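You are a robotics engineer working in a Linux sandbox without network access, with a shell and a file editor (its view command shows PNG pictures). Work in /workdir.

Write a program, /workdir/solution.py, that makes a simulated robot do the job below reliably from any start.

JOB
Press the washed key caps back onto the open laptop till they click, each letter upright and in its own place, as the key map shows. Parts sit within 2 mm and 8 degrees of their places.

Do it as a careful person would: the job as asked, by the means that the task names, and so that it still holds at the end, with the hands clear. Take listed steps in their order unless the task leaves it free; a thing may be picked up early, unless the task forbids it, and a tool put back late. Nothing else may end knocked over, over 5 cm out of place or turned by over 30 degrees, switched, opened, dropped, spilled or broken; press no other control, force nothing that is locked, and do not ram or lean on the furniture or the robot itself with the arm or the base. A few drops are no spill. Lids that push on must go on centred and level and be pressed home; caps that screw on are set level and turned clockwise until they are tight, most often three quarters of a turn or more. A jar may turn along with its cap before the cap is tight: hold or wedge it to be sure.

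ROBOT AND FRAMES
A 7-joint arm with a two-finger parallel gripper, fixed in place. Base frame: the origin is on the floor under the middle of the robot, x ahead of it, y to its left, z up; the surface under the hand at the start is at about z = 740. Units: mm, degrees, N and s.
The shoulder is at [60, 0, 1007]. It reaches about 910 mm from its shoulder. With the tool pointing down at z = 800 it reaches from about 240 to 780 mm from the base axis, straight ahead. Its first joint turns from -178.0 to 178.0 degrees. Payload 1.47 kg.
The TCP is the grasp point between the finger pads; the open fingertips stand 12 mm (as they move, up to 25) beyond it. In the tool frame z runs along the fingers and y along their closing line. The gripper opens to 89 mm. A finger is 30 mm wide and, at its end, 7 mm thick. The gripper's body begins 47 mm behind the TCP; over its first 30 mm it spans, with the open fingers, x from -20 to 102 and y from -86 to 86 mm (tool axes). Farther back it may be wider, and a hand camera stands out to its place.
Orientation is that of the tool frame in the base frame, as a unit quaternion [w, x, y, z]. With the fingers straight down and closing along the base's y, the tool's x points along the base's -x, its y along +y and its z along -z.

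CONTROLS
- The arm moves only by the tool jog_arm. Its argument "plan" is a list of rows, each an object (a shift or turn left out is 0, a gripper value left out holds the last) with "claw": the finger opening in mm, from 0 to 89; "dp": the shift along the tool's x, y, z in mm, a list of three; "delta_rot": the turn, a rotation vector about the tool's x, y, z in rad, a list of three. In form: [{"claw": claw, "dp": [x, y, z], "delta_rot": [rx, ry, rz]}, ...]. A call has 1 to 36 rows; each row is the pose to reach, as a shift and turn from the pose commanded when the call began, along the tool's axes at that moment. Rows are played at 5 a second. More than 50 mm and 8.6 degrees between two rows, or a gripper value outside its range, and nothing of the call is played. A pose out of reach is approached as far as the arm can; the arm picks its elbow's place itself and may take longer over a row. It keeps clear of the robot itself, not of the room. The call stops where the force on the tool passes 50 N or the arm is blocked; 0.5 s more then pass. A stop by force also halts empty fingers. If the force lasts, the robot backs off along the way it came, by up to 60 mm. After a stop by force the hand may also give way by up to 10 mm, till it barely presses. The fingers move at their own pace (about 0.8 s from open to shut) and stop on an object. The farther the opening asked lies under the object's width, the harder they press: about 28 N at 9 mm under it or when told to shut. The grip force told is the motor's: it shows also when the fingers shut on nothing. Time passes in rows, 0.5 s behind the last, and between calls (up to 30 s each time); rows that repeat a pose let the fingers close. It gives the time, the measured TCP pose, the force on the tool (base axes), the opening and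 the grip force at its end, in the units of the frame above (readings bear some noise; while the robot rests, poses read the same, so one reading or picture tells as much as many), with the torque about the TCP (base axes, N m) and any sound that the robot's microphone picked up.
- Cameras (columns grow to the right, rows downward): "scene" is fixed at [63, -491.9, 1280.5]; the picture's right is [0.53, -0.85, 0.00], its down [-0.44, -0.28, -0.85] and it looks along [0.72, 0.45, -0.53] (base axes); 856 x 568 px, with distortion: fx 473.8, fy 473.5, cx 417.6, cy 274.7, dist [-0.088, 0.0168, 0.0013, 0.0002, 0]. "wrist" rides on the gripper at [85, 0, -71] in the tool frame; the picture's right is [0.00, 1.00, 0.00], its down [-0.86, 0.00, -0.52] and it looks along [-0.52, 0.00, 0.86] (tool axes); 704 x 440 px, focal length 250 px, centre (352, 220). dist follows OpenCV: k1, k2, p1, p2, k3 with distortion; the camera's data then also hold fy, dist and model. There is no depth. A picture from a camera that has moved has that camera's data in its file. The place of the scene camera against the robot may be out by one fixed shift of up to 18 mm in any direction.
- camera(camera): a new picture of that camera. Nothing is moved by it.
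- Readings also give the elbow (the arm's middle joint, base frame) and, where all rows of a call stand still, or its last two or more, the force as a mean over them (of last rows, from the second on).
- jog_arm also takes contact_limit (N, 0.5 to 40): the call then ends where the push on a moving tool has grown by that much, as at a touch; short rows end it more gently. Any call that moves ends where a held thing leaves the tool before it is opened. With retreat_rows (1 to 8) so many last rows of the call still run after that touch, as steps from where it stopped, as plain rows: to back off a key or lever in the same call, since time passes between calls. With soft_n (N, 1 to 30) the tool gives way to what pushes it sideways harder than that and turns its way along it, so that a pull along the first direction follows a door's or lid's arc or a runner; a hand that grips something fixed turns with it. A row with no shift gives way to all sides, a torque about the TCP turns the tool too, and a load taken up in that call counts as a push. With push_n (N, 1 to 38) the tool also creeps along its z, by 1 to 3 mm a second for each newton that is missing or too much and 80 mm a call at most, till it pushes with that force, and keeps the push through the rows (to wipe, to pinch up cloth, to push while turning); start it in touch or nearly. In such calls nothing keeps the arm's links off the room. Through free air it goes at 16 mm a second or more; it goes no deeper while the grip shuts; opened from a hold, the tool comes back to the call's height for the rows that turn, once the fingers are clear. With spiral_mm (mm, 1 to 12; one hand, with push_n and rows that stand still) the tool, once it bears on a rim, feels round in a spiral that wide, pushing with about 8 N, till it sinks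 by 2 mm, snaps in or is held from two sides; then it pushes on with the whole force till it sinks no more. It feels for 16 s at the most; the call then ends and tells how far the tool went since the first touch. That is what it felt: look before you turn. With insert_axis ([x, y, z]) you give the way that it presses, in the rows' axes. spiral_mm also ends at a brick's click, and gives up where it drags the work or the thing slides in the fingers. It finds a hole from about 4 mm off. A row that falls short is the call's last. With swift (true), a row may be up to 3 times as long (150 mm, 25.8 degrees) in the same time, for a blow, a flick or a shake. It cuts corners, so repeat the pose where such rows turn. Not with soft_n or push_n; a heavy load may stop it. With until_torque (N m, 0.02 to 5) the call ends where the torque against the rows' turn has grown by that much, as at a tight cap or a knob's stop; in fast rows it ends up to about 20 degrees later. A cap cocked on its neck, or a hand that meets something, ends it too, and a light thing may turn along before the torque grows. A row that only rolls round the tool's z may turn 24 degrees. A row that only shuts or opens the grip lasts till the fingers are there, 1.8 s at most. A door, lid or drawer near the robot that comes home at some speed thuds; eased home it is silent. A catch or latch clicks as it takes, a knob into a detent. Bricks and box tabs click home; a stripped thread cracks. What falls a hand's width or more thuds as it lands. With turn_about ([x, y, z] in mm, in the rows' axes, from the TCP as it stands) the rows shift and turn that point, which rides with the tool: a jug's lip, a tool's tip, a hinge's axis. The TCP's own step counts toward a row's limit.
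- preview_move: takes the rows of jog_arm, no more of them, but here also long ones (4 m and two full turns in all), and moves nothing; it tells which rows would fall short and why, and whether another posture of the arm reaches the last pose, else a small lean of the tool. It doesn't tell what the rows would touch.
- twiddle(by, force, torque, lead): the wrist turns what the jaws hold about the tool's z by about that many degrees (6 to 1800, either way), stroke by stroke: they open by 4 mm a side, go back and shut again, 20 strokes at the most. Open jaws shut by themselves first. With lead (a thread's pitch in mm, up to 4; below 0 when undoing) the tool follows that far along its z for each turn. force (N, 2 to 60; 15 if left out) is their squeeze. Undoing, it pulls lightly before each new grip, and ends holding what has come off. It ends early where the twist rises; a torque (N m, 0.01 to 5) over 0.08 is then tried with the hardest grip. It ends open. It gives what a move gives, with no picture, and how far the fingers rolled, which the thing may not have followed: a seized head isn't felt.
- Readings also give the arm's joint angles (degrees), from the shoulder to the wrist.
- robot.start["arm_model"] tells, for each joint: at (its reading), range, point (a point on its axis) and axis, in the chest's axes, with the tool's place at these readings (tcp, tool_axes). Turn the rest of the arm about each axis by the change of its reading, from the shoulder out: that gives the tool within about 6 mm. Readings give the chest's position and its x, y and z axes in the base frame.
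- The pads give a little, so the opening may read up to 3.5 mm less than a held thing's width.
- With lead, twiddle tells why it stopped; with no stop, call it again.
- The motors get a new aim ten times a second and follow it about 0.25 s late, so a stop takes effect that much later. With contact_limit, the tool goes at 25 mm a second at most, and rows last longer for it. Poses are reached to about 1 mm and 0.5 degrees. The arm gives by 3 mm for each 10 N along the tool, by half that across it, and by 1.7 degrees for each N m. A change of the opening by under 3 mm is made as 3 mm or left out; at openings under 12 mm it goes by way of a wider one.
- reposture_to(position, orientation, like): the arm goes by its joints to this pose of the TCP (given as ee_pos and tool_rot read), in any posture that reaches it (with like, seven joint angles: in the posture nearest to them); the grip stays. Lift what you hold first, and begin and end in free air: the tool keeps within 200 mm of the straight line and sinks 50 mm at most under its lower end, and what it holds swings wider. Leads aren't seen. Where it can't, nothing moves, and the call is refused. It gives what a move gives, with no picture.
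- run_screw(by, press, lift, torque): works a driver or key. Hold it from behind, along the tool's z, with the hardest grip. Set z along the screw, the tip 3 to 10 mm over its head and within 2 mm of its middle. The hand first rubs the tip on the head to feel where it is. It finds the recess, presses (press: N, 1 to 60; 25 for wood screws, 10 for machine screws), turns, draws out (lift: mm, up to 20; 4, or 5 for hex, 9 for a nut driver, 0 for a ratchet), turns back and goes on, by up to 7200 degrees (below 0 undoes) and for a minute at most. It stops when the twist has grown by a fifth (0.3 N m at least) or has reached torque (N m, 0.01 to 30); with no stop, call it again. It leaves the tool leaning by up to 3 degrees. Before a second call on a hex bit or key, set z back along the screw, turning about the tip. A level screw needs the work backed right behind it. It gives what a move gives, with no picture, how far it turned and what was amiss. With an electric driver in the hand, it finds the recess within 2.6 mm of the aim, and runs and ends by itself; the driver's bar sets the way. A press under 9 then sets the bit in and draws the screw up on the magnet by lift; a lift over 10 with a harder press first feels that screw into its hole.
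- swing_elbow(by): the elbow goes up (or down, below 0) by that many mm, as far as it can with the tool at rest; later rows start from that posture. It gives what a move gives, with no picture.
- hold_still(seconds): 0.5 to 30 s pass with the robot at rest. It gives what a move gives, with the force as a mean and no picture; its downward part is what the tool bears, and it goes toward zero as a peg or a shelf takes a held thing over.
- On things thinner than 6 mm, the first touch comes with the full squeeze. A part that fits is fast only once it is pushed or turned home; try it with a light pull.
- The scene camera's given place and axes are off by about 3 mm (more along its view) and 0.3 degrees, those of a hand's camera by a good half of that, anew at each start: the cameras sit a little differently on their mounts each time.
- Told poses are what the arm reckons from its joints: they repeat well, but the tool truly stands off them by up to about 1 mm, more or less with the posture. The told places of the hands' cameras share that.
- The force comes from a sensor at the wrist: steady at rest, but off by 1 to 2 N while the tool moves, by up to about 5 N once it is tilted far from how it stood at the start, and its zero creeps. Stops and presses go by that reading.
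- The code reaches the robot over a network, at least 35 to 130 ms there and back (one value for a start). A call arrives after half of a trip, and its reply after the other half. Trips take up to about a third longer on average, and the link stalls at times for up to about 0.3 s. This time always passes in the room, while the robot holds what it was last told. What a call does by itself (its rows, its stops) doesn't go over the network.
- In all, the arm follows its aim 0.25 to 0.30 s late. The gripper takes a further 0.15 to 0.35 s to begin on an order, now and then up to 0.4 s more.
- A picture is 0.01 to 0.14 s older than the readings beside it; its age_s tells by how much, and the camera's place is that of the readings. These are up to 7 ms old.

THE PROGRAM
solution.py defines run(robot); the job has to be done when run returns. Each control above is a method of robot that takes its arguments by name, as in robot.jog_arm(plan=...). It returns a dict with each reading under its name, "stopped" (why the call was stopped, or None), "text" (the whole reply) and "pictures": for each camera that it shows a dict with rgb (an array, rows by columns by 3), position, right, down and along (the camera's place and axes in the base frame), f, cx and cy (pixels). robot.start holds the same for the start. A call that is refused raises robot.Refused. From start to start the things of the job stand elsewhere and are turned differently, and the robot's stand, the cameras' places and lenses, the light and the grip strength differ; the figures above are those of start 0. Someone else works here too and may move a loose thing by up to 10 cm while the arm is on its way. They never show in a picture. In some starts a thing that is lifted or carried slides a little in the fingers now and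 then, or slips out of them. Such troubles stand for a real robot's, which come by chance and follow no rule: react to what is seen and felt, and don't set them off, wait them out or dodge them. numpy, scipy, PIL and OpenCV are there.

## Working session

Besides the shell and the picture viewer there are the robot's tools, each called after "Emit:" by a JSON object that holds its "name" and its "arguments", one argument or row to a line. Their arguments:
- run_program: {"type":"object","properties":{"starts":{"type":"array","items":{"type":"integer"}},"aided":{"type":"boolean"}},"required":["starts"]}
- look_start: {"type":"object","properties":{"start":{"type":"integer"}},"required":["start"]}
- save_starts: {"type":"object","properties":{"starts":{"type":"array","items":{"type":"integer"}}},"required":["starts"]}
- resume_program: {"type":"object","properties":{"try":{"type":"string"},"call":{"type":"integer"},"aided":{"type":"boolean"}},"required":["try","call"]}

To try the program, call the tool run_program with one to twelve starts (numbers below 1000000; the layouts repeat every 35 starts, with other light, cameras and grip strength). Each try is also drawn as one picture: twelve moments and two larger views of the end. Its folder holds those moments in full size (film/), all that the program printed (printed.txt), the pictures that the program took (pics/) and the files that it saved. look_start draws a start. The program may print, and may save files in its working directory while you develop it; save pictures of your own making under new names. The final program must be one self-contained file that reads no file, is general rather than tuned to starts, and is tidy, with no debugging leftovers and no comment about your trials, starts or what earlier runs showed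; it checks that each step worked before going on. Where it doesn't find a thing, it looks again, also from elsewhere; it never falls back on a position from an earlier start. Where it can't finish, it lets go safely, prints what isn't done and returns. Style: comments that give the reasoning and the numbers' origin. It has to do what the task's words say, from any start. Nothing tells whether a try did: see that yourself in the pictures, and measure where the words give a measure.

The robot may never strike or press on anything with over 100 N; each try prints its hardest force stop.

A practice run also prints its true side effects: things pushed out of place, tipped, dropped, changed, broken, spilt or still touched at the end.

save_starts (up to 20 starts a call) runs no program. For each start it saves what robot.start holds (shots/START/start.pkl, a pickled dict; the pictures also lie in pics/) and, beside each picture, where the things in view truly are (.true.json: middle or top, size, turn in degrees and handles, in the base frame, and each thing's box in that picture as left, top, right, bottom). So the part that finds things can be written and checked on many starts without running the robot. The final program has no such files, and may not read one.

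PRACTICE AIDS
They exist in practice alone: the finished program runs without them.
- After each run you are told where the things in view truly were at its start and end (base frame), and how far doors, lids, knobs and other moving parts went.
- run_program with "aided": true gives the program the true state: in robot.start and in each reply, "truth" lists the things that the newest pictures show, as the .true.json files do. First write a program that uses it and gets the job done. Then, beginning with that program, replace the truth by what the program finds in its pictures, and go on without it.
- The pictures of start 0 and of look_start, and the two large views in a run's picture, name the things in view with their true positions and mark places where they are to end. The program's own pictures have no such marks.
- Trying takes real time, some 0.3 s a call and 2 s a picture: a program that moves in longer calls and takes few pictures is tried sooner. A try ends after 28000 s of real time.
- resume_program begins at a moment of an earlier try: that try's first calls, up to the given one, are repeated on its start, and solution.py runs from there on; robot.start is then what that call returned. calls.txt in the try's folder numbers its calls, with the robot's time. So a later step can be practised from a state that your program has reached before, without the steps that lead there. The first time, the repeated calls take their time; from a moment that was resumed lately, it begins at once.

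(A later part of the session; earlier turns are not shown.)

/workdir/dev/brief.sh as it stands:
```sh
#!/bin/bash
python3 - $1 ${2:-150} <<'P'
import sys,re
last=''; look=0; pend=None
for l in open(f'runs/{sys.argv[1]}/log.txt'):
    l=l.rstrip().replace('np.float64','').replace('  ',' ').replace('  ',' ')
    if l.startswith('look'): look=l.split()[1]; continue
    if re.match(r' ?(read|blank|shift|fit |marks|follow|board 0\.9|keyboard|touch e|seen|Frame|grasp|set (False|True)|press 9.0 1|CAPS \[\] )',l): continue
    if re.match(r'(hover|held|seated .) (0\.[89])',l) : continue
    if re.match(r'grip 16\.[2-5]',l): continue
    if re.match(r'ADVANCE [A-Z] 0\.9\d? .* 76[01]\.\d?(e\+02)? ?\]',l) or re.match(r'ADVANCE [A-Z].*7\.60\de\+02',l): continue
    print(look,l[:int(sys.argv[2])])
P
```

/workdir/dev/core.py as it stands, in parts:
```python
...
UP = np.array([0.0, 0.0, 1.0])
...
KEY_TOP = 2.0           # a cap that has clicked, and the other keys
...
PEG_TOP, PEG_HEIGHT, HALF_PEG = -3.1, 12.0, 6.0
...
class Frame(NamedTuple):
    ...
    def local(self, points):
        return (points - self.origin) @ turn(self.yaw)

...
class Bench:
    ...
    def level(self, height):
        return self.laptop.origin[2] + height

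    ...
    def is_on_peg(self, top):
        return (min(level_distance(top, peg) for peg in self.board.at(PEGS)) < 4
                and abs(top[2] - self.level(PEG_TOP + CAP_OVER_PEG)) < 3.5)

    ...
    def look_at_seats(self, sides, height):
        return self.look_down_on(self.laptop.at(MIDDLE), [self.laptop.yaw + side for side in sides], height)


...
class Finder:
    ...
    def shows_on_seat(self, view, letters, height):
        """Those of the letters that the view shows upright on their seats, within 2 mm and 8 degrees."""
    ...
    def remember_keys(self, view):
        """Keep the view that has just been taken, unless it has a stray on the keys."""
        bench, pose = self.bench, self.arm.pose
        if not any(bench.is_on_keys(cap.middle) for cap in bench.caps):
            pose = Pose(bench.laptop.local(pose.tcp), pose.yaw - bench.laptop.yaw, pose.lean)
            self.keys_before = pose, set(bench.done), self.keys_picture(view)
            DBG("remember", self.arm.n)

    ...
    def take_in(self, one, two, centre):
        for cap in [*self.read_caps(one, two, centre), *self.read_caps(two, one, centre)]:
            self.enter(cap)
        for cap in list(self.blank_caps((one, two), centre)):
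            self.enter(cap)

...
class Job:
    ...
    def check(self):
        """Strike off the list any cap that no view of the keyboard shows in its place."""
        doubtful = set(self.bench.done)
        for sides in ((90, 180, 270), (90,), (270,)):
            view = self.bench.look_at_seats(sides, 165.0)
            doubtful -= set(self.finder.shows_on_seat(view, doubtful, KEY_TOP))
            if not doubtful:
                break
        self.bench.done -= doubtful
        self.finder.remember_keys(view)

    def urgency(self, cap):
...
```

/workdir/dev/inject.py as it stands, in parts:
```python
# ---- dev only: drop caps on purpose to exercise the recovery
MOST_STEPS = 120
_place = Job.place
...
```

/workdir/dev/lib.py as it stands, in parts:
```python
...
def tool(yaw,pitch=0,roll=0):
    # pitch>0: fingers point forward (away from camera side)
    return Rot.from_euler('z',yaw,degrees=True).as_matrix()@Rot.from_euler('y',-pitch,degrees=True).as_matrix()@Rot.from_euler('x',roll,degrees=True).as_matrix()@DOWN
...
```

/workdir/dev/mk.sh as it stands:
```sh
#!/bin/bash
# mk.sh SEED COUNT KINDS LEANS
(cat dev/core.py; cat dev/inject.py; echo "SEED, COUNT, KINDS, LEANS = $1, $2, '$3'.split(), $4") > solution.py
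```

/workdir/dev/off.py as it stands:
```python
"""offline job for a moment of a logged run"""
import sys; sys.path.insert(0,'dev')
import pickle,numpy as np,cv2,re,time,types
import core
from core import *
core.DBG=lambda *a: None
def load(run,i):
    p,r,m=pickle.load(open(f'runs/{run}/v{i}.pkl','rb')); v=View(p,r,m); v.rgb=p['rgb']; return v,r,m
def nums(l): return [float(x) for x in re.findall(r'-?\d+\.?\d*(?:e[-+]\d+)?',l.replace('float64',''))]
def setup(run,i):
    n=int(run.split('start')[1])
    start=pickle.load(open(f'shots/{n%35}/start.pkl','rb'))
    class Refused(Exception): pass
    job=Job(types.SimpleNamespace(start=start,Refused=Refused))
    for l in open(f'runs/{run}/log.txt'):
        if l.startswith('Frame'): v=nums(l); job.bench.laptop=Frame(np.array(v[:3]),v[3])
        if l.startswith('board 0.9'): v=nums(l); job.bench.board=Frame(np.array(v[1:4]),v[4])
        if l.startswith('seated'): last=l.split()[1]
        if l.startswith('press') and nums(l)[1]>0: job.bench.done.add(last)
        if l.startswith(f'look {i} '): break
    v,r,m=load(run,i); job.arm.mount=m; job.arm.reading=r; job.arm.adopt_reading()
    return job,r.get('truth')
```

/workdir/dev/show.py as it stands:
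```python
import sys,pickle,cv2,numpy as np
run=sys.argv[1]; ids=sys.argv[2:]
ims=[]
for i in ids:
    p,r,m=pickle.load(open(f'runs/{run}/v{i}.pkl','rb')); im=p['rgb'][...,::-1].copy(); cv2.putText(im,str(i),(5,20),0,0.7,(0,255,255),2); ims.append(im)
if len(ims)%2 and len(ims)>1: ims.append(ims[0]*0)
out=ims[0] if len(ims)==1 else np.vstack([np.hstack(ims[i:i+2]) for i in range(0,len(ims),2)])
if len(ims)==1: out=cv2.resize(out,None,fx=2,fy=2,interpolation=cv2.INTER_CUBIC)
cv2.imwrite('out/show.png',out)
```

```bash
cd /workdir && cat > dev/t22.py <<'E'
from off import *
# usage: run first last : replay the surveys (consecutive view pairs in one posture) and list caps against the truth
run=sys.argv[1]; a,b=int(sys.argv[2]),int(sys.argv[3])
job,truth=setup(run,a); bench=job.bench
alltruth={}
i=a
while i<b:
    one,r,_=load(run,i); two,r2,_=load(run,i+1)
    if abs(np.linalg.norm(one.tcp-two.tcp)-55)<2 and np.allclose(one.tool,two.tool,atol=0.02):
        for t in (r['truth'] or [])+(r2['truth'] or []):
            if 'cap' in t['name']: alltruth[tuple(t['centre'])]=t
        z=bench.level(PEG_TOP); ray=one.tool@[-math.sin(math.radians(15)),0,math.cos(math.radians(15))]
        c=one.position+ray*(z-one.position[2])/ray[2]
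        t0=time.time(); job.finder.take_in(one,two,c)
        print(i,bench.laptop.local(c).round(),round(time.time()-t0,1),[(k.letter,round(k.score,2),bench.laptop.local(k.top.origin).round().tolist(),np.round(k.size).tolist()) for k in bench.caps if not (k.letter and bench.is_on_peg(k.top.origin))]); i+=2
    else: i+=1
for t in alltruth.values():
    c=np.array(t['centre']); l=bench.laptop.local(c)
    if t['tilt']>1 or not (bench.is_on_peg(c+3*UP) or abs(l[2]+1.3)<0.7): print('true',l.round(),t['tilt'],t['yaw'])
E
python3 dev/t22.py 020_start0 476 507; python3 dev/t22.py 020_start0 54 63;python3 dev/t22.py 020_start33 118 125
```

```text
478 [-73.  75.  -3.] 2.3 [('W', 0.96, [-71.0, 62.0, -14.0], [16.0, 16.0]), ('', 0.47, [-97.0, 98.0, -15.0], [17.0, 18.0]), ('', 0.48, [-89.0, 83.0, -15.0], [18.0, 18.0])]
480 [-128.  175.   -3.] 0.8 [('W', 0.96, [-71.0, 62.0, -14.0], [16.0, 16.0]), ('', 0.47, [-97.0, 98.0, -15.0], [17.0, 18.0]), ('', 0.48, [-89.0, 83.0, -15.0], [18.0, 18.0])]
482 [-30. 198.  -3.] 1.2 [('W', 0.96, [-71.0, 62.0, -14.0], [16.0, 16.0]), ('', 0.47, [-97.0, 98.0, -15.0], [17.0, 18.0]), ('', 0.48, [-89.0, 83.0, -15.0], [18.0, 18.0])]
484 [ 1. 71. -3.] 3.3 [('W', 0.96, [-71.0, 62.0, -14.0], [16.0, 16.0]), ('', 0.47, [-97.0, 98.0, -15.0], [17.0, 18.0]), ('', 0.48, [-89.0, 83.0, -15.0], [18.0, 18.0])]
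486 [-20. -24.  -3.] 7.0 [('', 0.47, [-97.0, 98.0, -15.0], [17.0, 18.0]), ('', 0.48, [-89.0, 83.0, -15.0], [18.0, 18.0]), ('W', 0.97, [-71.0, 62.0, -15.0], [16.0, 16.0])]
488 [-109.   11.   -3.] 3.3 [('', 0.47, [-97.0, 98.0, -15.0], [17.0, 18.0]), ('', 0.48, [-89.0, 83.0, -15.0], [18.0, 18.0]), ('W', 0.97, [-71.0, 62.0, -15.0], [16.0, 16.0])]
490 [100.  81.  -3.] 2.1 [('', 0.47, [-97.0, 98.0, -15.0], [17.0, 18.0]), ('', 0.48, [-89.0, 83.0, -15.0], [18.0, 18.0]), ('W', 0.97, [-71.0, 62.0, -15.0], [16.0, 16.0])]
492 [-109.   91.   -3.] 1.5 [('', 0.48, [-89.0, 83.0, -15.0], [18.0, 18.0]), ('W', 0.97, [-71.0, 62.0, -15.0], [16.0, 16.0]), ('', 0.49, [-97.0, 98.0, -15.0], [17.0, 18.0])]
494 [ -20. -108.   -3.] 9.3 [('', 0.48, [-89.0, 83.0, -15.0], [18.0, 18.0]), ('W', 0.97, [-71.0, 62.0, -15.0], [16.0, 16.0]), ('', 0.49, [-97.0, 98.0, -15.0], [17.0, 18.0])]
496 [-129.  -89.   -3.] 3.5 [('', 0.48, [-89.0, 83.0, -15.0], [18.0, 18.0]), ('W', 0.97, [-71.0, 62.0, -15.0], [16.0, 16.0]), ('', 0.49, [-97.0, 98.0, -15.0], [17.0, 18.0])]
498 [-199.   21.   -3.] 0.8 [('', 0.48, [-89.0, 83.0, -15.0], [18.0, 18.0]), ('W', 0.97, [-71.0, 62.0, -15.0], [16.0, 16.0]), ('', 0.49, [-97.0, 98.0, -15.0], [17.0, 18.0])]
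500 [-145.  252.   -3.] 1.0 [('', 0.48, [-89.0, 83.0, -15.0], [18.0, 18.0]), ('W', 0.97, [-71.0, 62.0, -15.0], [16.0, 16.0]), ('', 0.49, [-97.0, 98.0, -15.0], [17.0, 18.0])]
502 [-48. 275.  -3.] 0.9 [('', 0.48, [-89.0, 83.0, -15.0], [18.0, 18.0]), ('W', 0.97, [-71.0, 62.0, -15.0], [16.0, 16.0]), ('', 0.49, [-97.0, 98.0, -15.0], [17.0, 18.0])]
504 [-225.  151.   -3.] 1.1 [('', 0.48, [-89.0, 83.0, -15.0], [18.0, 18.0]), ('W', 0.97, [-71.0, 62.0, -15.0], [16.0, 16.0]), ('', 0.49, [-97.0, 98.0, -15.0], [17.0, 18.0])]
506 [ 68. 220.  -3.] 0.6 [('', 0.48, [-89.0, 83.0, -15.0], [18.0, 18.0]), ('W', 0.97, [-71.0, 62.0, -15.0], [16.0, 16.0]), ('', 0.49, [-97.0, 98.0, -15.0], [17.0, 18.0])]
56 [-37. -14.  -3.] 6.3 []
58 [-126.  173.   -3.] 4.2 [('Q', 0.98, [-98.0, 198.0, -8.0], [16.0, 16.0]), ('', 0.38, [-6.0, 202.0, 3.0], [22.0, 15.0])]
60 [-29. 195.  -3.] 5.5 [('Q', 0.98, [-98.0, 199.0, -7.0], [16.0, 16.0]), ('', 0.44, [-107.0, 149.0, -9.0], [11.0, 20.0])]
62 [-37. 162.  -3.] 5.1 [('', 0.44, [-107.0, 149.0, -9.0], [11.0, 20.0]), ('Q', 0.98, [-98.0, 198.0, -9.0], [16.0, 16.0])]
true [-98. 198. -13.] 0 -101.0
true [-90.  83. -19.] 180 48.0
119 [-41.  86.  -3.] 3.6 [('', 0.42, [-75.0, 175.0, -9.0], [18.0, 16.0])]
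121 [-55. 210.  -3.] 4.7 [('S', 0.99, [24.0, 233.0, -10.0], [16.0, 16.0]), ('', 0.45, [-75.0, 175.0, -9.0], [20.0, 16.0])]
123 [ 43. 188.  -3.] 3.7 [('', 0.45, [-75.0, 175.0, -9.0], [20.0, 16.0]), ('S', 0.99, [23.0, 233.0, -9.0], [16.0, 16.0]), ('', 0.46, [30.0, 165.0, -9.0], [7.0, 17.0])]
true [ 24. 232. -13.] 0 -94.0
true [-75. 174. -13.] 180 -98.0
```

```bash
cd /workdir && python3 - <<'E'
s=open('dev/core.py').read()
def rep(a,b,n=1):
    global s
    assert s.count(a)==n,(s.count(a),a)
    s=s.replace(a,b)
rep('''        doubtful = set(self.bench.done)
        for sides in ((90, 180, 270), (90,), (270,)):
            view = self.bench.look_at_seats(sides, 165.0)
            doubtful -= set(self.finder.shows_on_seat(view, doubtful, KEY_TOP))
            if not doubtful:
                break
        self.bench.done -= doubtful
        self.finder.remember_keys(view)
''','''        doubtful = set(self.bench.done)
        for sides in ((90, 180, 270), (90,), (270,)):
            with contextlib.suppress(NoWay):
                view = self.bench.look_at_seats(sides, 165.0)
                doubtful -= set(self.finder.shows_on_seat(view, doubtful, KEY_TOP))
                if not doubtful:
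                    return self.finder.remember_keys(view)
        self.bench.done -= doubtful
''')
open('dev/core.py','w').write(s)
s=open('dev/inject.py').read()
s=s.replace("MOST_STEPS = 120","MOST_STEPS = 45")
open('dev/inject.py','w').write(s)
E
sed -i 's/seated \.) (0/seated .) (0/; s/read|blank|shift/read|blank|remember|shift/' dev/brief.sh
dev/mk.sh 1 3 "keys" "[-50,-45,-35,30,35]"; python3 -c "import ast;ast.parse(open('solution.py').read())"
```

```text
(no output)
```

Emit:
{"name": "run_program", "arguments": {
  "starts": [35,36,37,38,39,40],
  "aided": true
}}

```text
start 35: the program ran to its end; ended at 1214 s after 950 calls; force stops 0; side effects: none; picture: runs/021_start35/film.png
truly, at the start (base frame, mm): key cap middle [506.0, 37.0, 757.0], turned -77.0 degrees; key cap middle [475.0, -9.0, 757.0], turned -77.0 degrees; key cap middle [514.0, 0.0, 757.0], turned -77.0 degrees; key cap middle [601.0, -18.0, 757.0], turned 13.0 degrees; key cap middle [592.0, 19.0, 757.0], turned -77.0 degrees; key cap middle [622.0, 65.0, 757.0], turned -77.0 degrees; key cap middle [583.0, 56.0, 757.0], turned -77.0 degrees; key cap middle [523.0, -37.0, 757.0], turned -77.0 degrees; key cap middle [553.0, 10.0, 757.0], turned 13.0 degrees; key cap middle [544.0, 47.0, 757.0], turned -77.0 degrees; key cap middle [484.0, -46.0, 757.0], turned -77.0 degrees; key cap middle [631.0, 28.0, 757.0], turned -167.0 degrees; key cap middle [467.0, 28.0, 757.0], turned 13.0 degrees; key cap middle [562.0, -27.0, 757.0], turned -167.0 degrees; key cap middle [640.0, -9.0, 757.0], turned -77.0 degrees; white drying board middle [553.0, 10.0, 749.0], turned -77.0 degrees
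truly, at the end (base frame, mm): key cap middle [632.0, -175.0, 760.0], turned -90.0 degrees; key cap middle [632.0, -194.0, 760.0], turned -91.0 degrees; key cap middle [632.0, -213.0, 760.0], turned -92.0 degrees; key cap middle [632.0, -232.0, 760.0], turned -91.0 degrees; key cap middle [632.0, -251.0, 760.0], turned -90.0 degrees; key cap middle [613.0, -180.0, 760.0], turned -91.0 degrees; key cap middle [613.0, -199.0, 760.0], turned -90.0 degrees; key cap middle [613.0, -218.0, 760.0], turned -90.0 degrees; key cap middle [613.0, -237.0, 760.0], turned -90.0 degrees; key cap middle [613.0, -256.0, 760.0], turned -90.0 degrees; key cap middle [594.0, -190.0, 760.0], turned -91.0 degrees; key cap middle [594.0, -209.0, 760.0], turned -90.0 degrees; key cap middle [594.0, -228.0, 760.0], turned -89.0 degrees; key cap middle [594.0, -247.0, 760.0], turned -89.0 degrees; key cap middle [594.0, -266.0, 760.0], turned -90.0 degrees; open laptop middle [651.0, -275.0, 814.0], turned -90.0 degrees
Cap Z: injected drop.
Cap W: injected drop.
Cap T: injected drop.
Cap without a legend: the fingers have no room beside the cap.
All caps have clicked into their places.

start 36: the program ran to its end; ended at 4098 s after 3085 calls; force stops 0; side effects: none; picture: runs/021_start36/film.png
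truly, at the start (base frame, mm): key cap middle [587.0, 15.0, 757.0], turned -96.0 degrees; key cap middle [543.0, -18.0, 757.0], turned -96.0 degrees; key cap middle [583.0, -23.0, 757.0], turned -96.0 degrees; key cap middle [658.0, -69.0, 757.0], turned -6.0 degrees; key cap middle [663.0, -32.0, 757.0], turned -96.0 degrees; key cap middle [706.0, 2.0, 757.0], turned -96.0 degrees; key cap middle [667.0, 6.0, 757.0], turned -96.0 degrees; key cap middle [579.0, -61.0, 757.0], turned -96.0 degrees; key cap middle [623.0, -27.0, 757.0], turned -6.0 degrees; key cap middle [627.0, 11.0, 757.0], turned -96.0 degrees; key cap middle [539.0, -56.0, 757.0], turned -96.0 degrees; key cap middle [702.0, -36.0, 757.0], turned 174.0 degrees; key cap middle [547.0, 19.0, 757.0], turned -6.0 degrees; key cap middle [619.0, -65.0, 757.0], turned 174.0 degrees; key cap middle [698.0, -74.0, 757.0], turned -96.0 degrees; white drying board middle [623.0, -27.0, 749.0], turned -96.0 degrees
truly, at the end (base frame, mm): key cap middle [632.0, -175.0, 760.0], turned -92.0 degrees; key cap middle [632.0, -194.0, 760.0], turned -88.0 degrees; key cap middle [632.0, -213.0, 760.0], turned -87.0 degrees; key cap middle [632.0, -232.0, 760.0], turned -90.0 degrees; key cap middle [632.0, -251.0, 760.0], turned -89.0 degrees; key cap middle [613.0, -180.0, 760.0], turned -90.0 degrees; key cap middle [521.0, -166.0, 757.0], turned -90.0 degrees; key cap middle [613.0, -218.0, 760.0], turned -90.0 degrees; key cap middle [613.0, -237.0, 760.0], turned -91.0 degrees; key cap middle [613.0, -256.0, 760.0], turned -90.0 degrees; key cap middle [613.0, -199.0, 760.0], turned -90.0 degrees; key cap middle [594.0, -209.0, 760.0], turned -90.0 degrees; key cap middle [594.0, -228.0, 760.0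], turned -90.0 degrees; key cap middle [594.0, -247.0, 760.0], turned -90.0 degrees; key cap middle [594.0, -266.0, 760.0], turned -90.0 degrees; white drying board middle [623.0, -27.0, 749.0], turned -96.0 degrees
Cap Q: the cap does not sit in the fingers as it did.
Cap Z: injected drop.
Cap Z: the fingers did not get the cap.
Cap S: the cap does not lie on its seat.
Cap without a legend: the fingers did not get the cap.
Cap R: injected drop.
Cap without a legend: the fingers did not get the cap.
Cap B: injected drop.
Cap without a legend: the fingers did not get the cap.
Cap S: the cap does not lie on its seat.
Cap without a legend: the fingers did not get the cap.
Cap Z: the fingers have no room beside the cap.
Cap Z: the fingers have no room beside the cap.
Cap S: the cap does not lie on its seat.
Cap without a legend: the fingers did not get the cap.
Cap S: the cap does not lie on its seat.
Cap without a legend: the fingers did not get the cap.
Cap Z: the fingers have no room beside the cap.
Cap Z: the fingers have no room beside the cap.
Cap S: the cap does not lie on its seat.
Cap without a legend: the fingers did not get the cap.
Cap S: the cap does not lie on its seat.
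Cap Z: the fingers have no room beside the cap.
Cap Z: the fingers have no room beside the cap.
Not done: Z, S not fitted.

start 37: the program ran to its end; ended at 1856 s after 1336 calls; force stops 0; side effects: none; picture: runs/021_start37/film.png
truly, at the start (base frame, mm): key cap middle [514.0, 80.0, 757.0], turned -76.0 degrees; key cap middle [484.0, 34.0, 757.0], turned -76.0 degrees; key cap middle [523.0, 43.0, 757.0], turned -76.0 degrees; key cap middle [610.0, 25.0, 757.0], turned 14.0 degrees; key cap middle [601.0, 62.0, 757.0], turned -76.0 degrees; key cap middle [631.0, 108.0, 757.0], turned -76.0 degrees; key cap middle [592.0, 99.0, 757.0], turned -76.0 degrees; key cap middle [532.0, 6.0, 757.0], turned -76.0 degrees; key cap middle [562.0, 53.0, 757.0], turned 14.0 degrees; key cap middle [553.0, 90.0, 757.0], turned -76.0 degrees; key cap middle [493.0, -3.0, 757.0], turned -76.0 degrees; key cap middle [640.0, 72.0, 757.0], turned -166.0 degrees; key cap middle [476.0, 71.0, 757.0], turned 14.0 degrees; key cap middle [571.0, 16.0, 757.0], turned -166.0 degrees; key cap middle [649.0, 35.0, 757.0], turned -76.0 degrees; white drying board middle [562.0, 53.0, 749.0], turned -76.0 degrees
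truly, at the end (base frame, mm): key cap middle [632.0, -125.0, 760.0], turned -90.0 degrees; key cap middle [632.0, -144.0, 760.0], turned -90.0 degrees; key cap middle [632.0, -163.0, 760.0], turned -90.0 degrees; key cap middle [632.0, -182.0, 760.0], turned -91.0 degrees; key cap middle [632.0, -201.0, 760.0], turned -91.0 degrees; key cap middle [613.0, -130.0, 760.0], turned -90.0 degrees; key cap middle [613.0, -149.0, 760.0], turned -90.0 degrees; key cap middle [613.0, -168.0, 760.0], turned -87.0 degrees; key cap middle [613.0, -187.0, 760.0], turned -90.0 degrees; key cap middle [613.0, -206.0, 760.0], turned -90.0 degrees; key cap middle [594.0, -140.0, 760.0], turned -89.0 degrees; key cap middle [594.0, -159.0, 760.0], turned -90.0 degrees; key cap middle [594.0, -178.0, 760.0], turned -89.0 degrees; key cap middle [594.0, -197.0, 760.0], turned -88.0 degrees; key cap middle [594.0, -216.0, 760.0], turned -90.0 degrees; open laptop middle [651.0, -225.0, 814.0], turned -90.0 degrees
Cap Q: injected drop.
Cap F: injected drop.
Cap without a legend: the fingers did not get the cap.
Cap without a legend: the fingers did not get the cap.
Cap without a legend: the fingers did not get the cap.
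Cap without a legend: the fingers did not get the cap.
Cap V: injected drop.
Cap without a legend: the fingers did not get the cap.
Cap without a legend: the fingers did not get the cap.
All caps have clicked into their places.

start 38: the program ran to its end; ended at 2408 s after 1706 calls; force stops 0; side effects: none; picture: runs/021_start38/film.png
truly, at the start (base frame, mm): key cap middle [483.0, 31.0, 757.0], turned -92.0 degrees; key cap middle [441.0, -5.0, 757.0], turned -92.0 degrees; key cap middle [481.0, -7.0, 757.0], turned -92.0 degrees; key cap middle [559.0, -48.0, 757.0], turned -2.0 degrees; key cap middle [561.0, -10.0, 757.0], turned -92.0 degrees; key cap middle [603.0, 26.0, 757.0], turned -92.0 degrees; key cap middle [563.0, 28.0, 757.0], turned -92.0 degrees; key cap middle [479.0, -45.0, 757.0], turned -92.0 degrees; key cap middle [521.0, -8.0, 757.0], turned -2.0 degrees; key cap middle [523.0, 30.0, 757.0], turned -92.0 degrees; key cap middle [439.0, -43.0, 757.0], turned -92.0 degrees; key cap middle [601.0, -12.0, 757.0], turned 178.0 degrees; key cap middle [443.0, 33.0, 757.0], turned -2.0 degrees; key cap middle [519.0, -46.0, 757.0], turned 178.0 degrees; key cap middle [599.0, -50.0, 757.0], turned -92.0 degrees; white drying board middle [521.0, -8.0, 749.0], turned -92.0 degrees
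truly, at the end (base frame, mm): key cap middle [632.0, -175.0, 760.0], turned -91.0 degrees; key cap middle [669.0, -211.0, 757.0], turned 82.0 degrees; key cap middle [632.0, -213.0, 760.0], turned -91.0 degrees; key cap middle [632.0, -232.0, 760.0], turned -92.0 degrees; key cap middle [632.0, -251.0, 760.0], turned -90.0 degrees; key cap middle [613.0, -180.0, 760.0], turned -90.0 degrees; key cap middle [613.0, -199.0, 760.0], turned -90.0 degrees; key cap middle [613.0, -218.0, 760.0], turned -91.0 degrees; key cap middle [613.0, -237.0, 760.0], turned -91.0 degrees; key cap middle [613.0, -256.0, 760.0], turned -93.0 degrees; key cap middle [594.0, -190.0, 760.0], turned -91.0 degrees; key cap middle [594.0, -209.0, 760.0], turned -90.0 degrees; key cap middle [594.0, -228.0, 760.0], turned -88.0 degrees; key cap middle [594.0, -247.0, 760.0], turned -91.0 degrees; key cap middle [594.0, -266.0, 760.0], turned -87.0 degrees; open laptop middle [651.0, -275.0, 814.0], turned -90.0 degrees
Cap W: injected drop.
Cap W: the fingers have no room beside the cap.
Cap C: injected drop.
Cap without a legend: no cap is there after all.
Cap without a legend: the fingers did not get the cap.
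Cap F: injected drop.
Cap without a legend: the fingers did not get the cap.
Cap W: the fingers have no room beside the cap.
Cap W: the fingers have no room beside the cap.
Cap W: the fingers have no room beside the cap.
Cap W: the fingers have no room beside the cap.
Cap W: the fingers have no room beside the cap.
Cap W: the fingers have no room beside the cap.
Cap W: the fingers have no room beside the cap.
Cap W: the fingers have no room beside the cap.
Cap W: the fingers have no room beside the cap.
Cap W: the fingers have no room beside the cap.
Cap W: the fingers have no room beside the cap.
Cap W: the fingers have no room beside the cap.
Cap W: the fingers have no room beside the cap.
Cap W: the fingers have no room beside the cap.
Cap W: the fingers have no room beside the cap.
Cap W: the fingers have no room beside the cap.
Cap W: the fingers have no room beside the cap.
Cap W: the fingers have no room beside the cap.
Cap W: the fingers have no room beside the cap.
Cap W: the fingers have no room beside the cap.
Cap W: the fingers have no room beside the cap.
Not done: W not fitted.

start 39: the program ran to its end; ended at 1438 s after 1054 calls; force stops 0; side effects: none; picture: runs/021_start39/film.png
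truly, at the start (base frame, mm): key cap middle [552.0, 121.0, 757.0], turned -100.0 degrees; key cap middle [506.0, 91.0, 757.0], turned -100.0 degrees; key cap middle [545.0, 84.0, 757.0], turned -100.0 degrees; key cap middle [617.0, 32.0, 757.0], turned -10.0 degrees; key cap middle [624.0, 70.0, 757.0], turned -100.0 degrees; key cap middle [670.0, 100.0, 757.0], turned -100.0 degrees; key cap middle [631.0, 107.0, 757.0], turned -100.0 degrees; key cap middle [539.0, 46.0, 757.0], turned -100.0 degrees; key cap middle [585.0, 77.0, 757.0], turned -10.0 degrees; key cap middle [591.0, 114.0, 757.0], turned -100.0 degrees; key cap middle [499.0, 53.0, 757.0], turned -100.0 degrees; key cap middle [663.0, 63.0, 757.0], turned 170.0 degrees; key cap middle [512.0, 128.0, 757.0], turned -10.0 degrees; key cap middle [578.0, 39.0, 757.0], turned 170.0 degrees; key cap middle [657.0, 25.0, 757.0], turned -100.0 degrees; white drying board middle [585.0, 77.0, 749.0], turned -100.0 degrees
truly, at the end (base frame, mm): key cap middle [582.0, -125.0, 760.0], turned -90.0 degrees; key cap middle [582.0, -144.0, 760.0], turned -90.0 degrees; key cap middle [582.0, -163.0, 760.0], turned -91.0 degrees; key cap middle [582.0, -182.0, 760.0], turned -89.0 degrees; key cap middle [582.0, -201.0, 760.0], turned -92.0 degrees; key cap middle [563.0, -130.0, 760.0], turned -91.0 degrees; key cap middle [563.0, -149.0, 760.0], turned -90.0 degrees; key cap middle [563.0, -168.0, 760.0], turned -90.0 degrees; key cap middle [563.0, -187.0, 760.0], turned -90.0 degrees; key cap middle [563.0, -206.0, 760.0], turned -90.0 degrees; key cap middle [544.0, -140.0, 760.0], turned -90.0 degrees; key cap middle [544.0, -159.0, 760.0], turned -90.0 degrees; key cap middle [544.0, -178.0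, 760.0], turned -90.0 degrees; key cap middle [544.0, -197.0, 760.0], turned -91.0 degrees; key cap middle [544.0, -216.0, 760.0], turned -92.0 degrees; open laptop middle [601.0, -225.0, 814.0], turned -90.0 degrees
Cap S: injected drop.
Cap without a legend: no cap is there after all.
Cap without a legend: injected drop.
Cap without a legend: no cap is there after all.
Cap C: injected drop.
All caps have clicked into their places.

start 40: the program ran to its end; ended at 2519 s after 1965 calls; force stops 0; side effects: none; picture: runs/021_start40/film.png
truly, at the start (base frame, mm): key cap middle [479.0, 97.0, 757.0], turned -82.0 degrees; key cap middle [445.0, 54.0, 757.0], turned -82.0 degrees; key cap middle [485.0, 60.0, 757.0], turned -82.0 degrees; key cap middle [569.0, 33.0, 757.0], turned 8.0 degrees; key cap middle [564.0, 71.0, 757.0], turned -82.0 degrees; key cap middle [598.0, 114.0, 757.0], turned -82.0 degrees; key cap middle [559.0, 109.0, 757.0], turned -82.0 degrees; key cap middle [490.0, 22.0, 757.0], turned -82.0 degrees; key cap middle [524.0, 65.0, 757.0], turned 8.0 degrees; key cap middle [519.0, 103.0, 757.0], turned -82.0 degrees; key cap middle [450.0, 16.0, 757.0], turned -82.0 degrees; key cap middle [603.0, 77.0, 757.0], turned -172.0 degrees; key cap middle [440.0, 92.0, 757.0], turned 8.0 degrees; key cap middle [530.0, 28.0, 757.0], turned -172.0 degrees; key cap middle [609.0, 39.0, 757.0], turned -82.0 degrees; white drying board middle [524.0, 65.0, 749.0], turned -82.0 degrees
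truly, at the end (base frame, mm): key cap middle [632.0, -144.0, 760.0], turned -90.0 degrees; key cap middle [632.0, -163.0, 760.0], turned -93.0 degrees; key cap middle [632.0, -182.0, 760.0], turned -91.0 degrees; key cap middle [632.0, -201.0, 760.0], turned -92.0 degrees; key cap middle [613.0, -130.0, 760.0], turned -87.0 degrees; key cap middle [613.0, -149.0, 760.0], turned -90.0 degrees; key cap middle [613.0, -168.0, 760.0], turned -87.0 degrees; key cap middle [613.0, -187.0, 760.0], turned -90.0 degrees; key cap middle [613.0, -206.0, 760.0], turned -90.0 degrees; key cap middle [594.0, -140.0, 760.0], turned -90.0 degrees; key cap middle [594.0, -159.0, 760.0], turned -90.0 degrees; key cap middle [594.0, -178.0, 760.0], turned -88.0 degrees; key cap middle [594.0, -197.0, 760.0], turned -88.0 degrees; key cap middle [577.0, -206.0, 766.0], turned -80.0 degrees; white drying board middle [524.0, 65.0, 749.0], turned -82.0 degrees; kit tray middle [605.0, 310.0, 757.0], turned -90.0 degrees
Cap A: injected drop.
Cap T: injected drop.
Cap B: injected drop.
Cap without a legend: no cap is there after all.
Cap without a legend: no cap is there after all.
Cap without a legend: no cap is there after all.
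Cap without a legend: no cap is there after all.
Cap without a legend: no cap is there after all.
Cap without a legend: no cap is there after all.
Cap without a legend: no cap is there after all.
Cap without a legend: no cap is there after all.
Cap without a legend: no cap is there after all.
Cap without a legend: no cap is there after all.
Cap without a legend: the fingers did not get the cap.
Cap without a legend: no cap is there after all.
Cap without a legend: the fingers did not get the cap.
Cap without a legend: no cap is there after all.
Cap without a legend: no cap is there after all.
Cap without a legend: no cap is there after all.
Cap without a legend: no cap is there after all.
Cap without a legend: no cap is there after all.
Cap without a legend: no cap is there after all.
Cap without a legend: no cap is there after all.
Cap without a legend: the fingers met something beside the cap.
Cap without a legend: the fingers met something beside the cap.
Cap without a legend: no cap is there after all.
Not done: B not fitted.
```

```bash
cd /workdir; for r in 35 37 39; do echo "=== $r"; dev/brief.sh 021_start$r 150 | grep -v "set down\|TURN\|^[0-9]* ADVANCE [A-Z]"; done | cut -c1-150
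```

```text
=== 35
19 INJECT Z keys [-43. 31. 29.] -45
19  LANDED [-13. 69. -18.] board [ 37. -128. -15.] tilt 0 yaw 90.0
19 TROUBLE injected drop
27 CAPS [('Z', 0.97, [619.0, -106.0, 746.0])] 13 13
29 GRAB -57 askew 0 lean 0.0 hold [ 0. 0. 22.3] opening 28 edge [-13.1 69.4 -19.9]
37 CAPS [('Z', 0.98, [522.0, -165.0, 761.0])] 13 13
40 grip 16.8 16.3 [ 0.5 0.2 -0.8] [0.2, 0.1, 0.0]
44 INJECT W keys [ 3. -11. 22.] 35
44  LANDED [-0. 3. 5.] board [ 36. -195. 8.] tilt 0 yaw -76.0
44 TROUBLE injected drop
52 CAPS [('W', 0.96, [632.0, -171.0, 770.0])] 12 12
54 GRAB -57 askew 0 lean 0.0 hold [ 0. 0. 22.7] opening 28 edge [-0.2 3.8 2.7]
62 CAPS [('W', 0.98, [522.0, -165.0, 761.0])] 12 12
101 INJECT T keys [-12. -79. 17.] 30
101  LANDED [ 33. -60. 1.] board [ 52. -264. 4.] tilt 134 yaw 94.0
101 TROUBLE injected drop
109 CAPS [('', 0.45, [668.0, -234.0, 761.0])] 3 3
111 ADVANCE 0.46 [ 667.3 -233.8 760.7] 90 [17.2 9.4]
111 TROUBLE the fingers have no room beside the cap
120 KEYS 197 [ 32. -59. 2.]
120  on keys [ 27.9 -59.9 8. ] [23.5 13.5] 90
144 CAPS [('', 0.3, [660.0, -235.0, 769.0]), ('', 0.43, [668.0, -234.0, 761.0])] 4 3
152 ADVANCE 0.3 [ 660. -235.1 769.4] 90 [23.5 20. ]
152 GRAB -51 askew 0 lean 0.0 hold [ 9. 0. 22.2] opening 35 edge [ 18.9 -59.9 2.7]
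160 CAPS [('', 0.49, [522.0, -164.0, 761.0])] 1 1
162 ADVANCE 0.48 [ 521.9 -164.7 760.7] 90 [16.7 15.8]
162 GRAB -57 askew 0 lean 0.0 hold [ 0. 0. 22.2] opening 28 edge [-110.2 10.4 -6. ]
=== 37
11 INJECT Q keys [-4. 31. 14.] 35
11  LANDED [13. -3. 4.] board [ 36. -196. 7.] tilt 180 yaw 98.0
11 TROUBLE injected drop
19 CAPS [('', 0.35, [643.0, 113.0, 753.0])] 15 15
58 INJECT F keys [-29. 26. 26.] -35
58  LANDED [17. -1. 4.] board [ 41. -195. 7.] tilt 180 yaw 108.0
58  LANDED [-11. 88. -19.] board [ 35. -102. -16.] tilt 180 yaw -52.0
58 TROUBLE injected drop
67 KEYS 30 [-51. -15. 2.]
67  on keys [-53.8 -12.1 8. ] [31.3 21. ] 53
67 CAPS [('', 0.42, [622.0, -36.0, 747.0]), ('', 0.3, [578.0, -138.0, 770.0])] 6 6
67 ADVANCE 0.3 [ 578.5 -137.7 769.8] 53 [31.3 21. ]
67 GRAB -57 askew 0 lean 0.0 hold [ 0. 0. 22.2] opening 33 edge [-53.8 -12.1 2.7]
67 grip 11.8 0.1 [ 0.7 -0.4 0. ] [0.4, -1.4, -0.4]
67 TROUBLE the fingers did not get the cap
76 KEYS 27 [-48. 4. 2.]
76  on keys [-50.9 -0.4 8. ] [18. 32.7] 46
78 CAPS [('', 0.3, [581.0, -126.0, 770.0]), ('', 0.49, [621.0, -37.0, 747.0])] 6 6
78 ADVANCE 0.3 [ 581.3 -126.1 769.8] 46 [20. 32.7]
78 GRAB -57 askew 0 lean 0.0 hold [ 0. 0. 22.2] opening 45 edge [-50.9 -0.4 2.7]
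78 grip 11.8 0.0 [ 0. 0.3 -0.2] [0.9, -1.4, -0.2]
78 TROUBLE the fingers did not get the cap
87 KEYS 21 [14. 26. 2.]
111 CAPS [('', 0.49, [621.0, -38.0, 747.0])] 5 6
113 ADVANCE 0.49 [621.4 -37.7 747.2] 39 [17.2 17.1]
113 GRAB -57 askew 0 lean 0.0 hold [ 0. 0. 22.2] opening 29 edge [-10.8 87.9 -19.9]
122 KEYS 34 [-19. 13. 2.]
122  on keys [-17. 14.9 8. ] [23.5 26.5] 0
122 CAPS [('', 0.49, [522.0, -116.0, 761.0]), ('', 0.3, [615.0, -111.0, 770.0])] 6 6
122 ADVANCE 0.3 [ 615.2 -110.7 769.8] 0 [23.5 26.5]
122 GRAB -57 askew 0 lean 0.0 hold [ 0. 0. 22.2] opening 36 edge [-17. 14.9 2.7]
122 grip 11.8 0.0 [-0.3 0.1 0.1] [0.8, -1.3, -0.4]
122 TROUBLE the fingers did not get the cap
131 KEYS 87 [19. -2. 2.]
131  on keys [16.2 -1.7 8. ] [24.3 30.2] 18
131 CAPS [('', 0.46, [522.0, -116.0, 761.0]), ('', 0.3, [648.0, -127.0, 770.0])] 6 6
131 ADVANCE 0.3 [ 648.4 -127.3 769.8] 18 [24.3 30.2]
131 GRAB -54 askew 0 lean 0.0 hold [-6. -0. 22.2] opening 42 edge [10.5 -3.6 2.7]
139 CAPS [('', 0.49, [520.0, -151.0, 761.0]), ('', 0.48, [522.0, -116.0, 761.0])] 6 6
141 ADVANCE 0.49 [ 519.6 -150.9 761.1] 18 [16.4 16.5]
141 GRAB -57 askew 0 lean 0.0 hold [ 0. 0. 22.2] opening 28 edge [-112.6 -25.2 -6. ]
150 KEYS 164 [15. -3. 2.]
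150  on keys [15.5 -1.6 8. ] [22.5 29.5] 8
150 CAPS [('', 0.3, [648.0, -127.0, 770.0])] 6 6
150 ADVANCE 0.3 [ 647.7 -127.2 769.8] 8 [22.5 29.5]
150 GRAB -57 askew 0 lean 0.0 hold [ 0. 0. 22.2] opening 42 edge [15.5 -1.6 2.7]
150 grip 11.8 0.1 [ 0.2 -0.4 0.5] [0.8, -0.4, -0.2]
150 TROUBLE the fingers did not get the cap
159 KEYS 152 [17. -1. 2.]
159  on keys [16.4 -1.1 8. ] [23.2 23.9] 69
161 CAPS [('', 0.3, [649.0, -127.0, 770.0]), ('', 0.41, [523.0, -116.0, 761.0])] 7 6
163 ADVANCE 0.49 [ 522.2 -116.7 761.1] 39 [16.5 16.8]
163 GRAB -57 askew 0 lean 0.0 hold [ 0. 0. 22.2] opening 29 edge [-110. 9. -6.]
180 INJECT V keys [-44. 11. 22.] -50
180  LANDED [-2. 44. 0.] board [ 34. -147. 3.] tilt 137 yaw 14.0
180 TROUBLE injected drop
189 KEYS 94 [ -41. -124. 2.]
189  on keys [ -40.8 -120.3 8. ] [27. 22.] 0
189 CAPS [('', 0.3, [591.0, -246.0, 770.0])] 4 4
189 ADVANCE 0.3 [ 591.4 -246. 769.8] 0 [27. 22.]
189 GRAB -57 askew 0 lean 0.0 hold [ 0. 0. 22.2] opening 39 edge [ -40.8 -120.3 2.7]
189 grip 11.8 0.0 [0.1 0.3 0.1] [0.5, -0.4, -0.2]
189 TROUBLE the fingers did not get the cap
198 KEYS 92 [ -42. -127. 2.]
198  on keys [ -40.1 -120.8 8. ] [22.5 21. ] 0
200 CAPS [('', 0.3, [592.0, -246.0, 770.0]), ('', 0.49, [630.0, -81.0, 761.0]), ('', 0.48, [614.0, -81.0, 761.0])] 6 4
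200 ADVANCE 0.49 [629.9 -80.6 761.1] 90 [ 9.4 17.7]
200 GRAB 16 askew -15 lean -30.0 hold [-19. -0. 19.5] opening 32 edge [-0.7 50.8 -6. ]
200 grip 11.8 0.0 [0.1 0.2 0.1] [-0.4, 0.3, -0.6]
200 TROUBLE the fingers did not get the cap
209 KEYS 62 [-1. 31. 2.]
209  on keys [-2.1 27.7 8. ] [13.2 24.1] 81
209 CAPS [('', 0.3, [630.0, -98.0, 770.0])] 4 4
209 ADVANCE 0.3 [630.1 -97.9 769.8] 81 [20. 24.1]
209 GRAB -57 askew 0 lean 0.0 hold [ 0. 0. 22.2] opening 36 edge [-2.1 27.7 2.7]
209 grip 17.0 16.7 [ 0.3 0.1 -0.2] [0.5, -0.1, -0.4]
217 CAPS [('', 0.47, [524.0, -104.0, 761.0])] 4 4
219 ADVANCE 0.49 [ 524.2 -104.5 761.1] 90 [16.7 16.7]
219 GRAB -57 askew 0 lean 0.0 hold [ 0. 0. 22.2] opening 29 edge [-108. 21.1 -6. ]
234 press 9.0 0 [0.68 0.51 1.26] [-0.2, -0.2, 1.2] None
234 press 16.0 1 [0.48 0.71 0.66] [-0.9, 0.3, 2.3] snap
=== 39
28 INJECT S keys [-12. 39. 21.] -35
28  LANDED [-52. 6. 5.] board [ -19. -202. 8.] tilt 180 yaw 38.0
28 TROUBLE injected drop
36 CAPS [('', 0.37, [645.0, 30.0, 764.0]), ('', 0.35, [668.0, 21.0, 752.0])] 12 11
38 TROUBLE no cap is there after all
46 CAPS [('', 0.35, [668.0, 23.0, 752.0])] 11 11
49 INJECT B keys [-34. 18. 16.] -50
49  LANDED [-52. 6. 5.] board [ -19. -202. 8.] tilt 180 yaw 40.0
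49  LANDED [-57. 15. 9.] board [ -25. -194. 12.] tilt 25 yaw 126.0
49 TROUBLE injected drop
58 KEYS 120 [-50. 3. 2.]
58  on keys [-47. -0.5 8. ] [19.2 19.7] 24
58 CAPS [('B', 0.95, [525.0, -108.0, 774.0]), ('', 0.3, [535.0, -126.0, 769.0])] 11 11
58 ADVANCE 0.3 [ 535.2 -125.7 769.5] 24 [20. 20.]
58 GRAB -54 askew 0 lean 0.0 hold [-6. -0. 22.2] opening 32 edge [-44.6 -6. 2.7]
66 CAPS [('', 0.43, [540.0, -80.0, 761.0]), ('', 0.49, [468.0, -104.0, 761.0])] 11 11
66 ADVANCE 0.43 [540. -80.3 760.8] 90 [ 8.9 20.2]
66 GRAB -51 askew 0 lean 0.0 hold [12. 0. 22.2] opening 32 edge [-42.3 56.9 -6. ]
74 CAPS [('', 0.47, [468.0, -104.0, 761.0]), ('', 0.48, [467.0, -157.0, 761.0])] 11 11
76 ADVANCE 0.48 [ 467.8 -104.4 760.8] 22 [16.5 17. ]
76 GRAB -57 askew 0 lean 0.0 hold [ 0. 0. 22.2] opening 29 edge [-114.5 20.7 -6. ]
84 CAPS [('', 0.35, [675.0, 59.0, 752.0])] 11 11
86 TROUBLE no cap is there after all
95 KEYS 6 [-49. -37. 2.]
99 CAPS [('', 0.45, [467.0, -157.0, 761.0])] 11 11
101 ADVANCE 0.49 [ 467.3 -156.8 760.8] 90 [16.7 16.3]
101 GRAB -57 askew 0 lean 0.0 hold [ 0. 0. 22.2] opening 28 edge [-114.9 -31.7 -6. ]
126 INJECT C keys [-37. 21. 17.] -45
126  LANDED [-87. -23. -4.] board [ -48. -237. -1.] tilt 180 yaw 93.0
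126 TROUBLE injected drop
134 CAPS [('', 0.44, [494.0, -147.0, 761.0])] 7 7
136 ADVANCE 0.49 [ 494.7 -147.5 760.8] 3 [16.5 16.8]
136 GRAB -57 askew 0 lean 0.0 hold [ 0. 0. 22.2] opening 29 edge [-87.5 -22.4 -6. ]
144 CAPS [('', 0.49, [474.0, -115.0, 761.0])] 7 7
146 ADVANCE 0.49 [ 474. -114.7 760.8] 90 [16.7 16.3]
146 GRAB -57 askew 0 lean 0.0 hold [ 0. 0. 22.2] opening 28 edge [-108.2 10.4 -6. ]
```

```bash
cd /workdir && grep -n "blank" runs/021_start39/log.txt | head -12; grep -n "look 3[0-6] " runs/021_start39/log.txt; grep "remember" runs/021_start37/log.txt | tr '\n' ' '; python3 dev/show.py 021_start39 31 32 33 34 35 36; cp out/show.png out/a.png;  python3 dev/show.py 021_start37 56 67 178 189
```

```text
48:  blank [ 62.9 155.8   2.9] [20.2 12.6] 76 0.73 -7.5 0.2 0.37
49:  blank [ 59.8 154.3   2.9] [16.2 12.8] 79 0.73 -7.5 0.17 0.33
50:  blank [ 85.8 145.5  -9.1] [18.6 14.1] 76 0.24 3.2 0.26 0.35
51:  blank [ 85.6 146.   -9.1] [18.9 17.7] 76 0.24 3.2 0.23 0.3
195:  blank [ 62.7 155.3   2.9] [17.6 13. ] 69 0.29 -7.0 0.18 0.37
196:  blank [ 59.6 154.7   2.9] [16.2 13.1] 76 0.29 -7.0 0.15 0.33
197:  blank [ 85.4 146.3  -9.1] [19.4 14.1] 79 0.14 4.5 0.23 0.35
198:  blank [ 86.  146.   -9.1] [19.1 17.1] 75 0.14 4.5 0.21 0.3
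286:  blank [ 85.6 148.5  -9.1] [24.  14.5] 81 1.03 3.1 0.24 0.35
287:  blank [ 86.3 146.2  -9.1] [18.4 17.4] 78 1.03 3.1 0.21 0.3
403:  blank [-42.3  44.9  -0.7] [ 8.9 20.2] 90 0.0 5.8 0.08 0.43
404:  blank [-41.3  44.9  -0.7] [23.6  8.9] 0 0.0 5.8 0.04 0.37
171:look 30 225
173:look 31 228
174:look 32 231
177:look 33 238
178:look 34 240
199:look 35 247
200:look 36 250
remember 5 remember 25 remember 29 remember 33 remember 37 remember 41 remember 45 remember 49 remember 53 remember 57 remember 175 remember 179 remember 231 remember 235 remember 239 remember 243 
```

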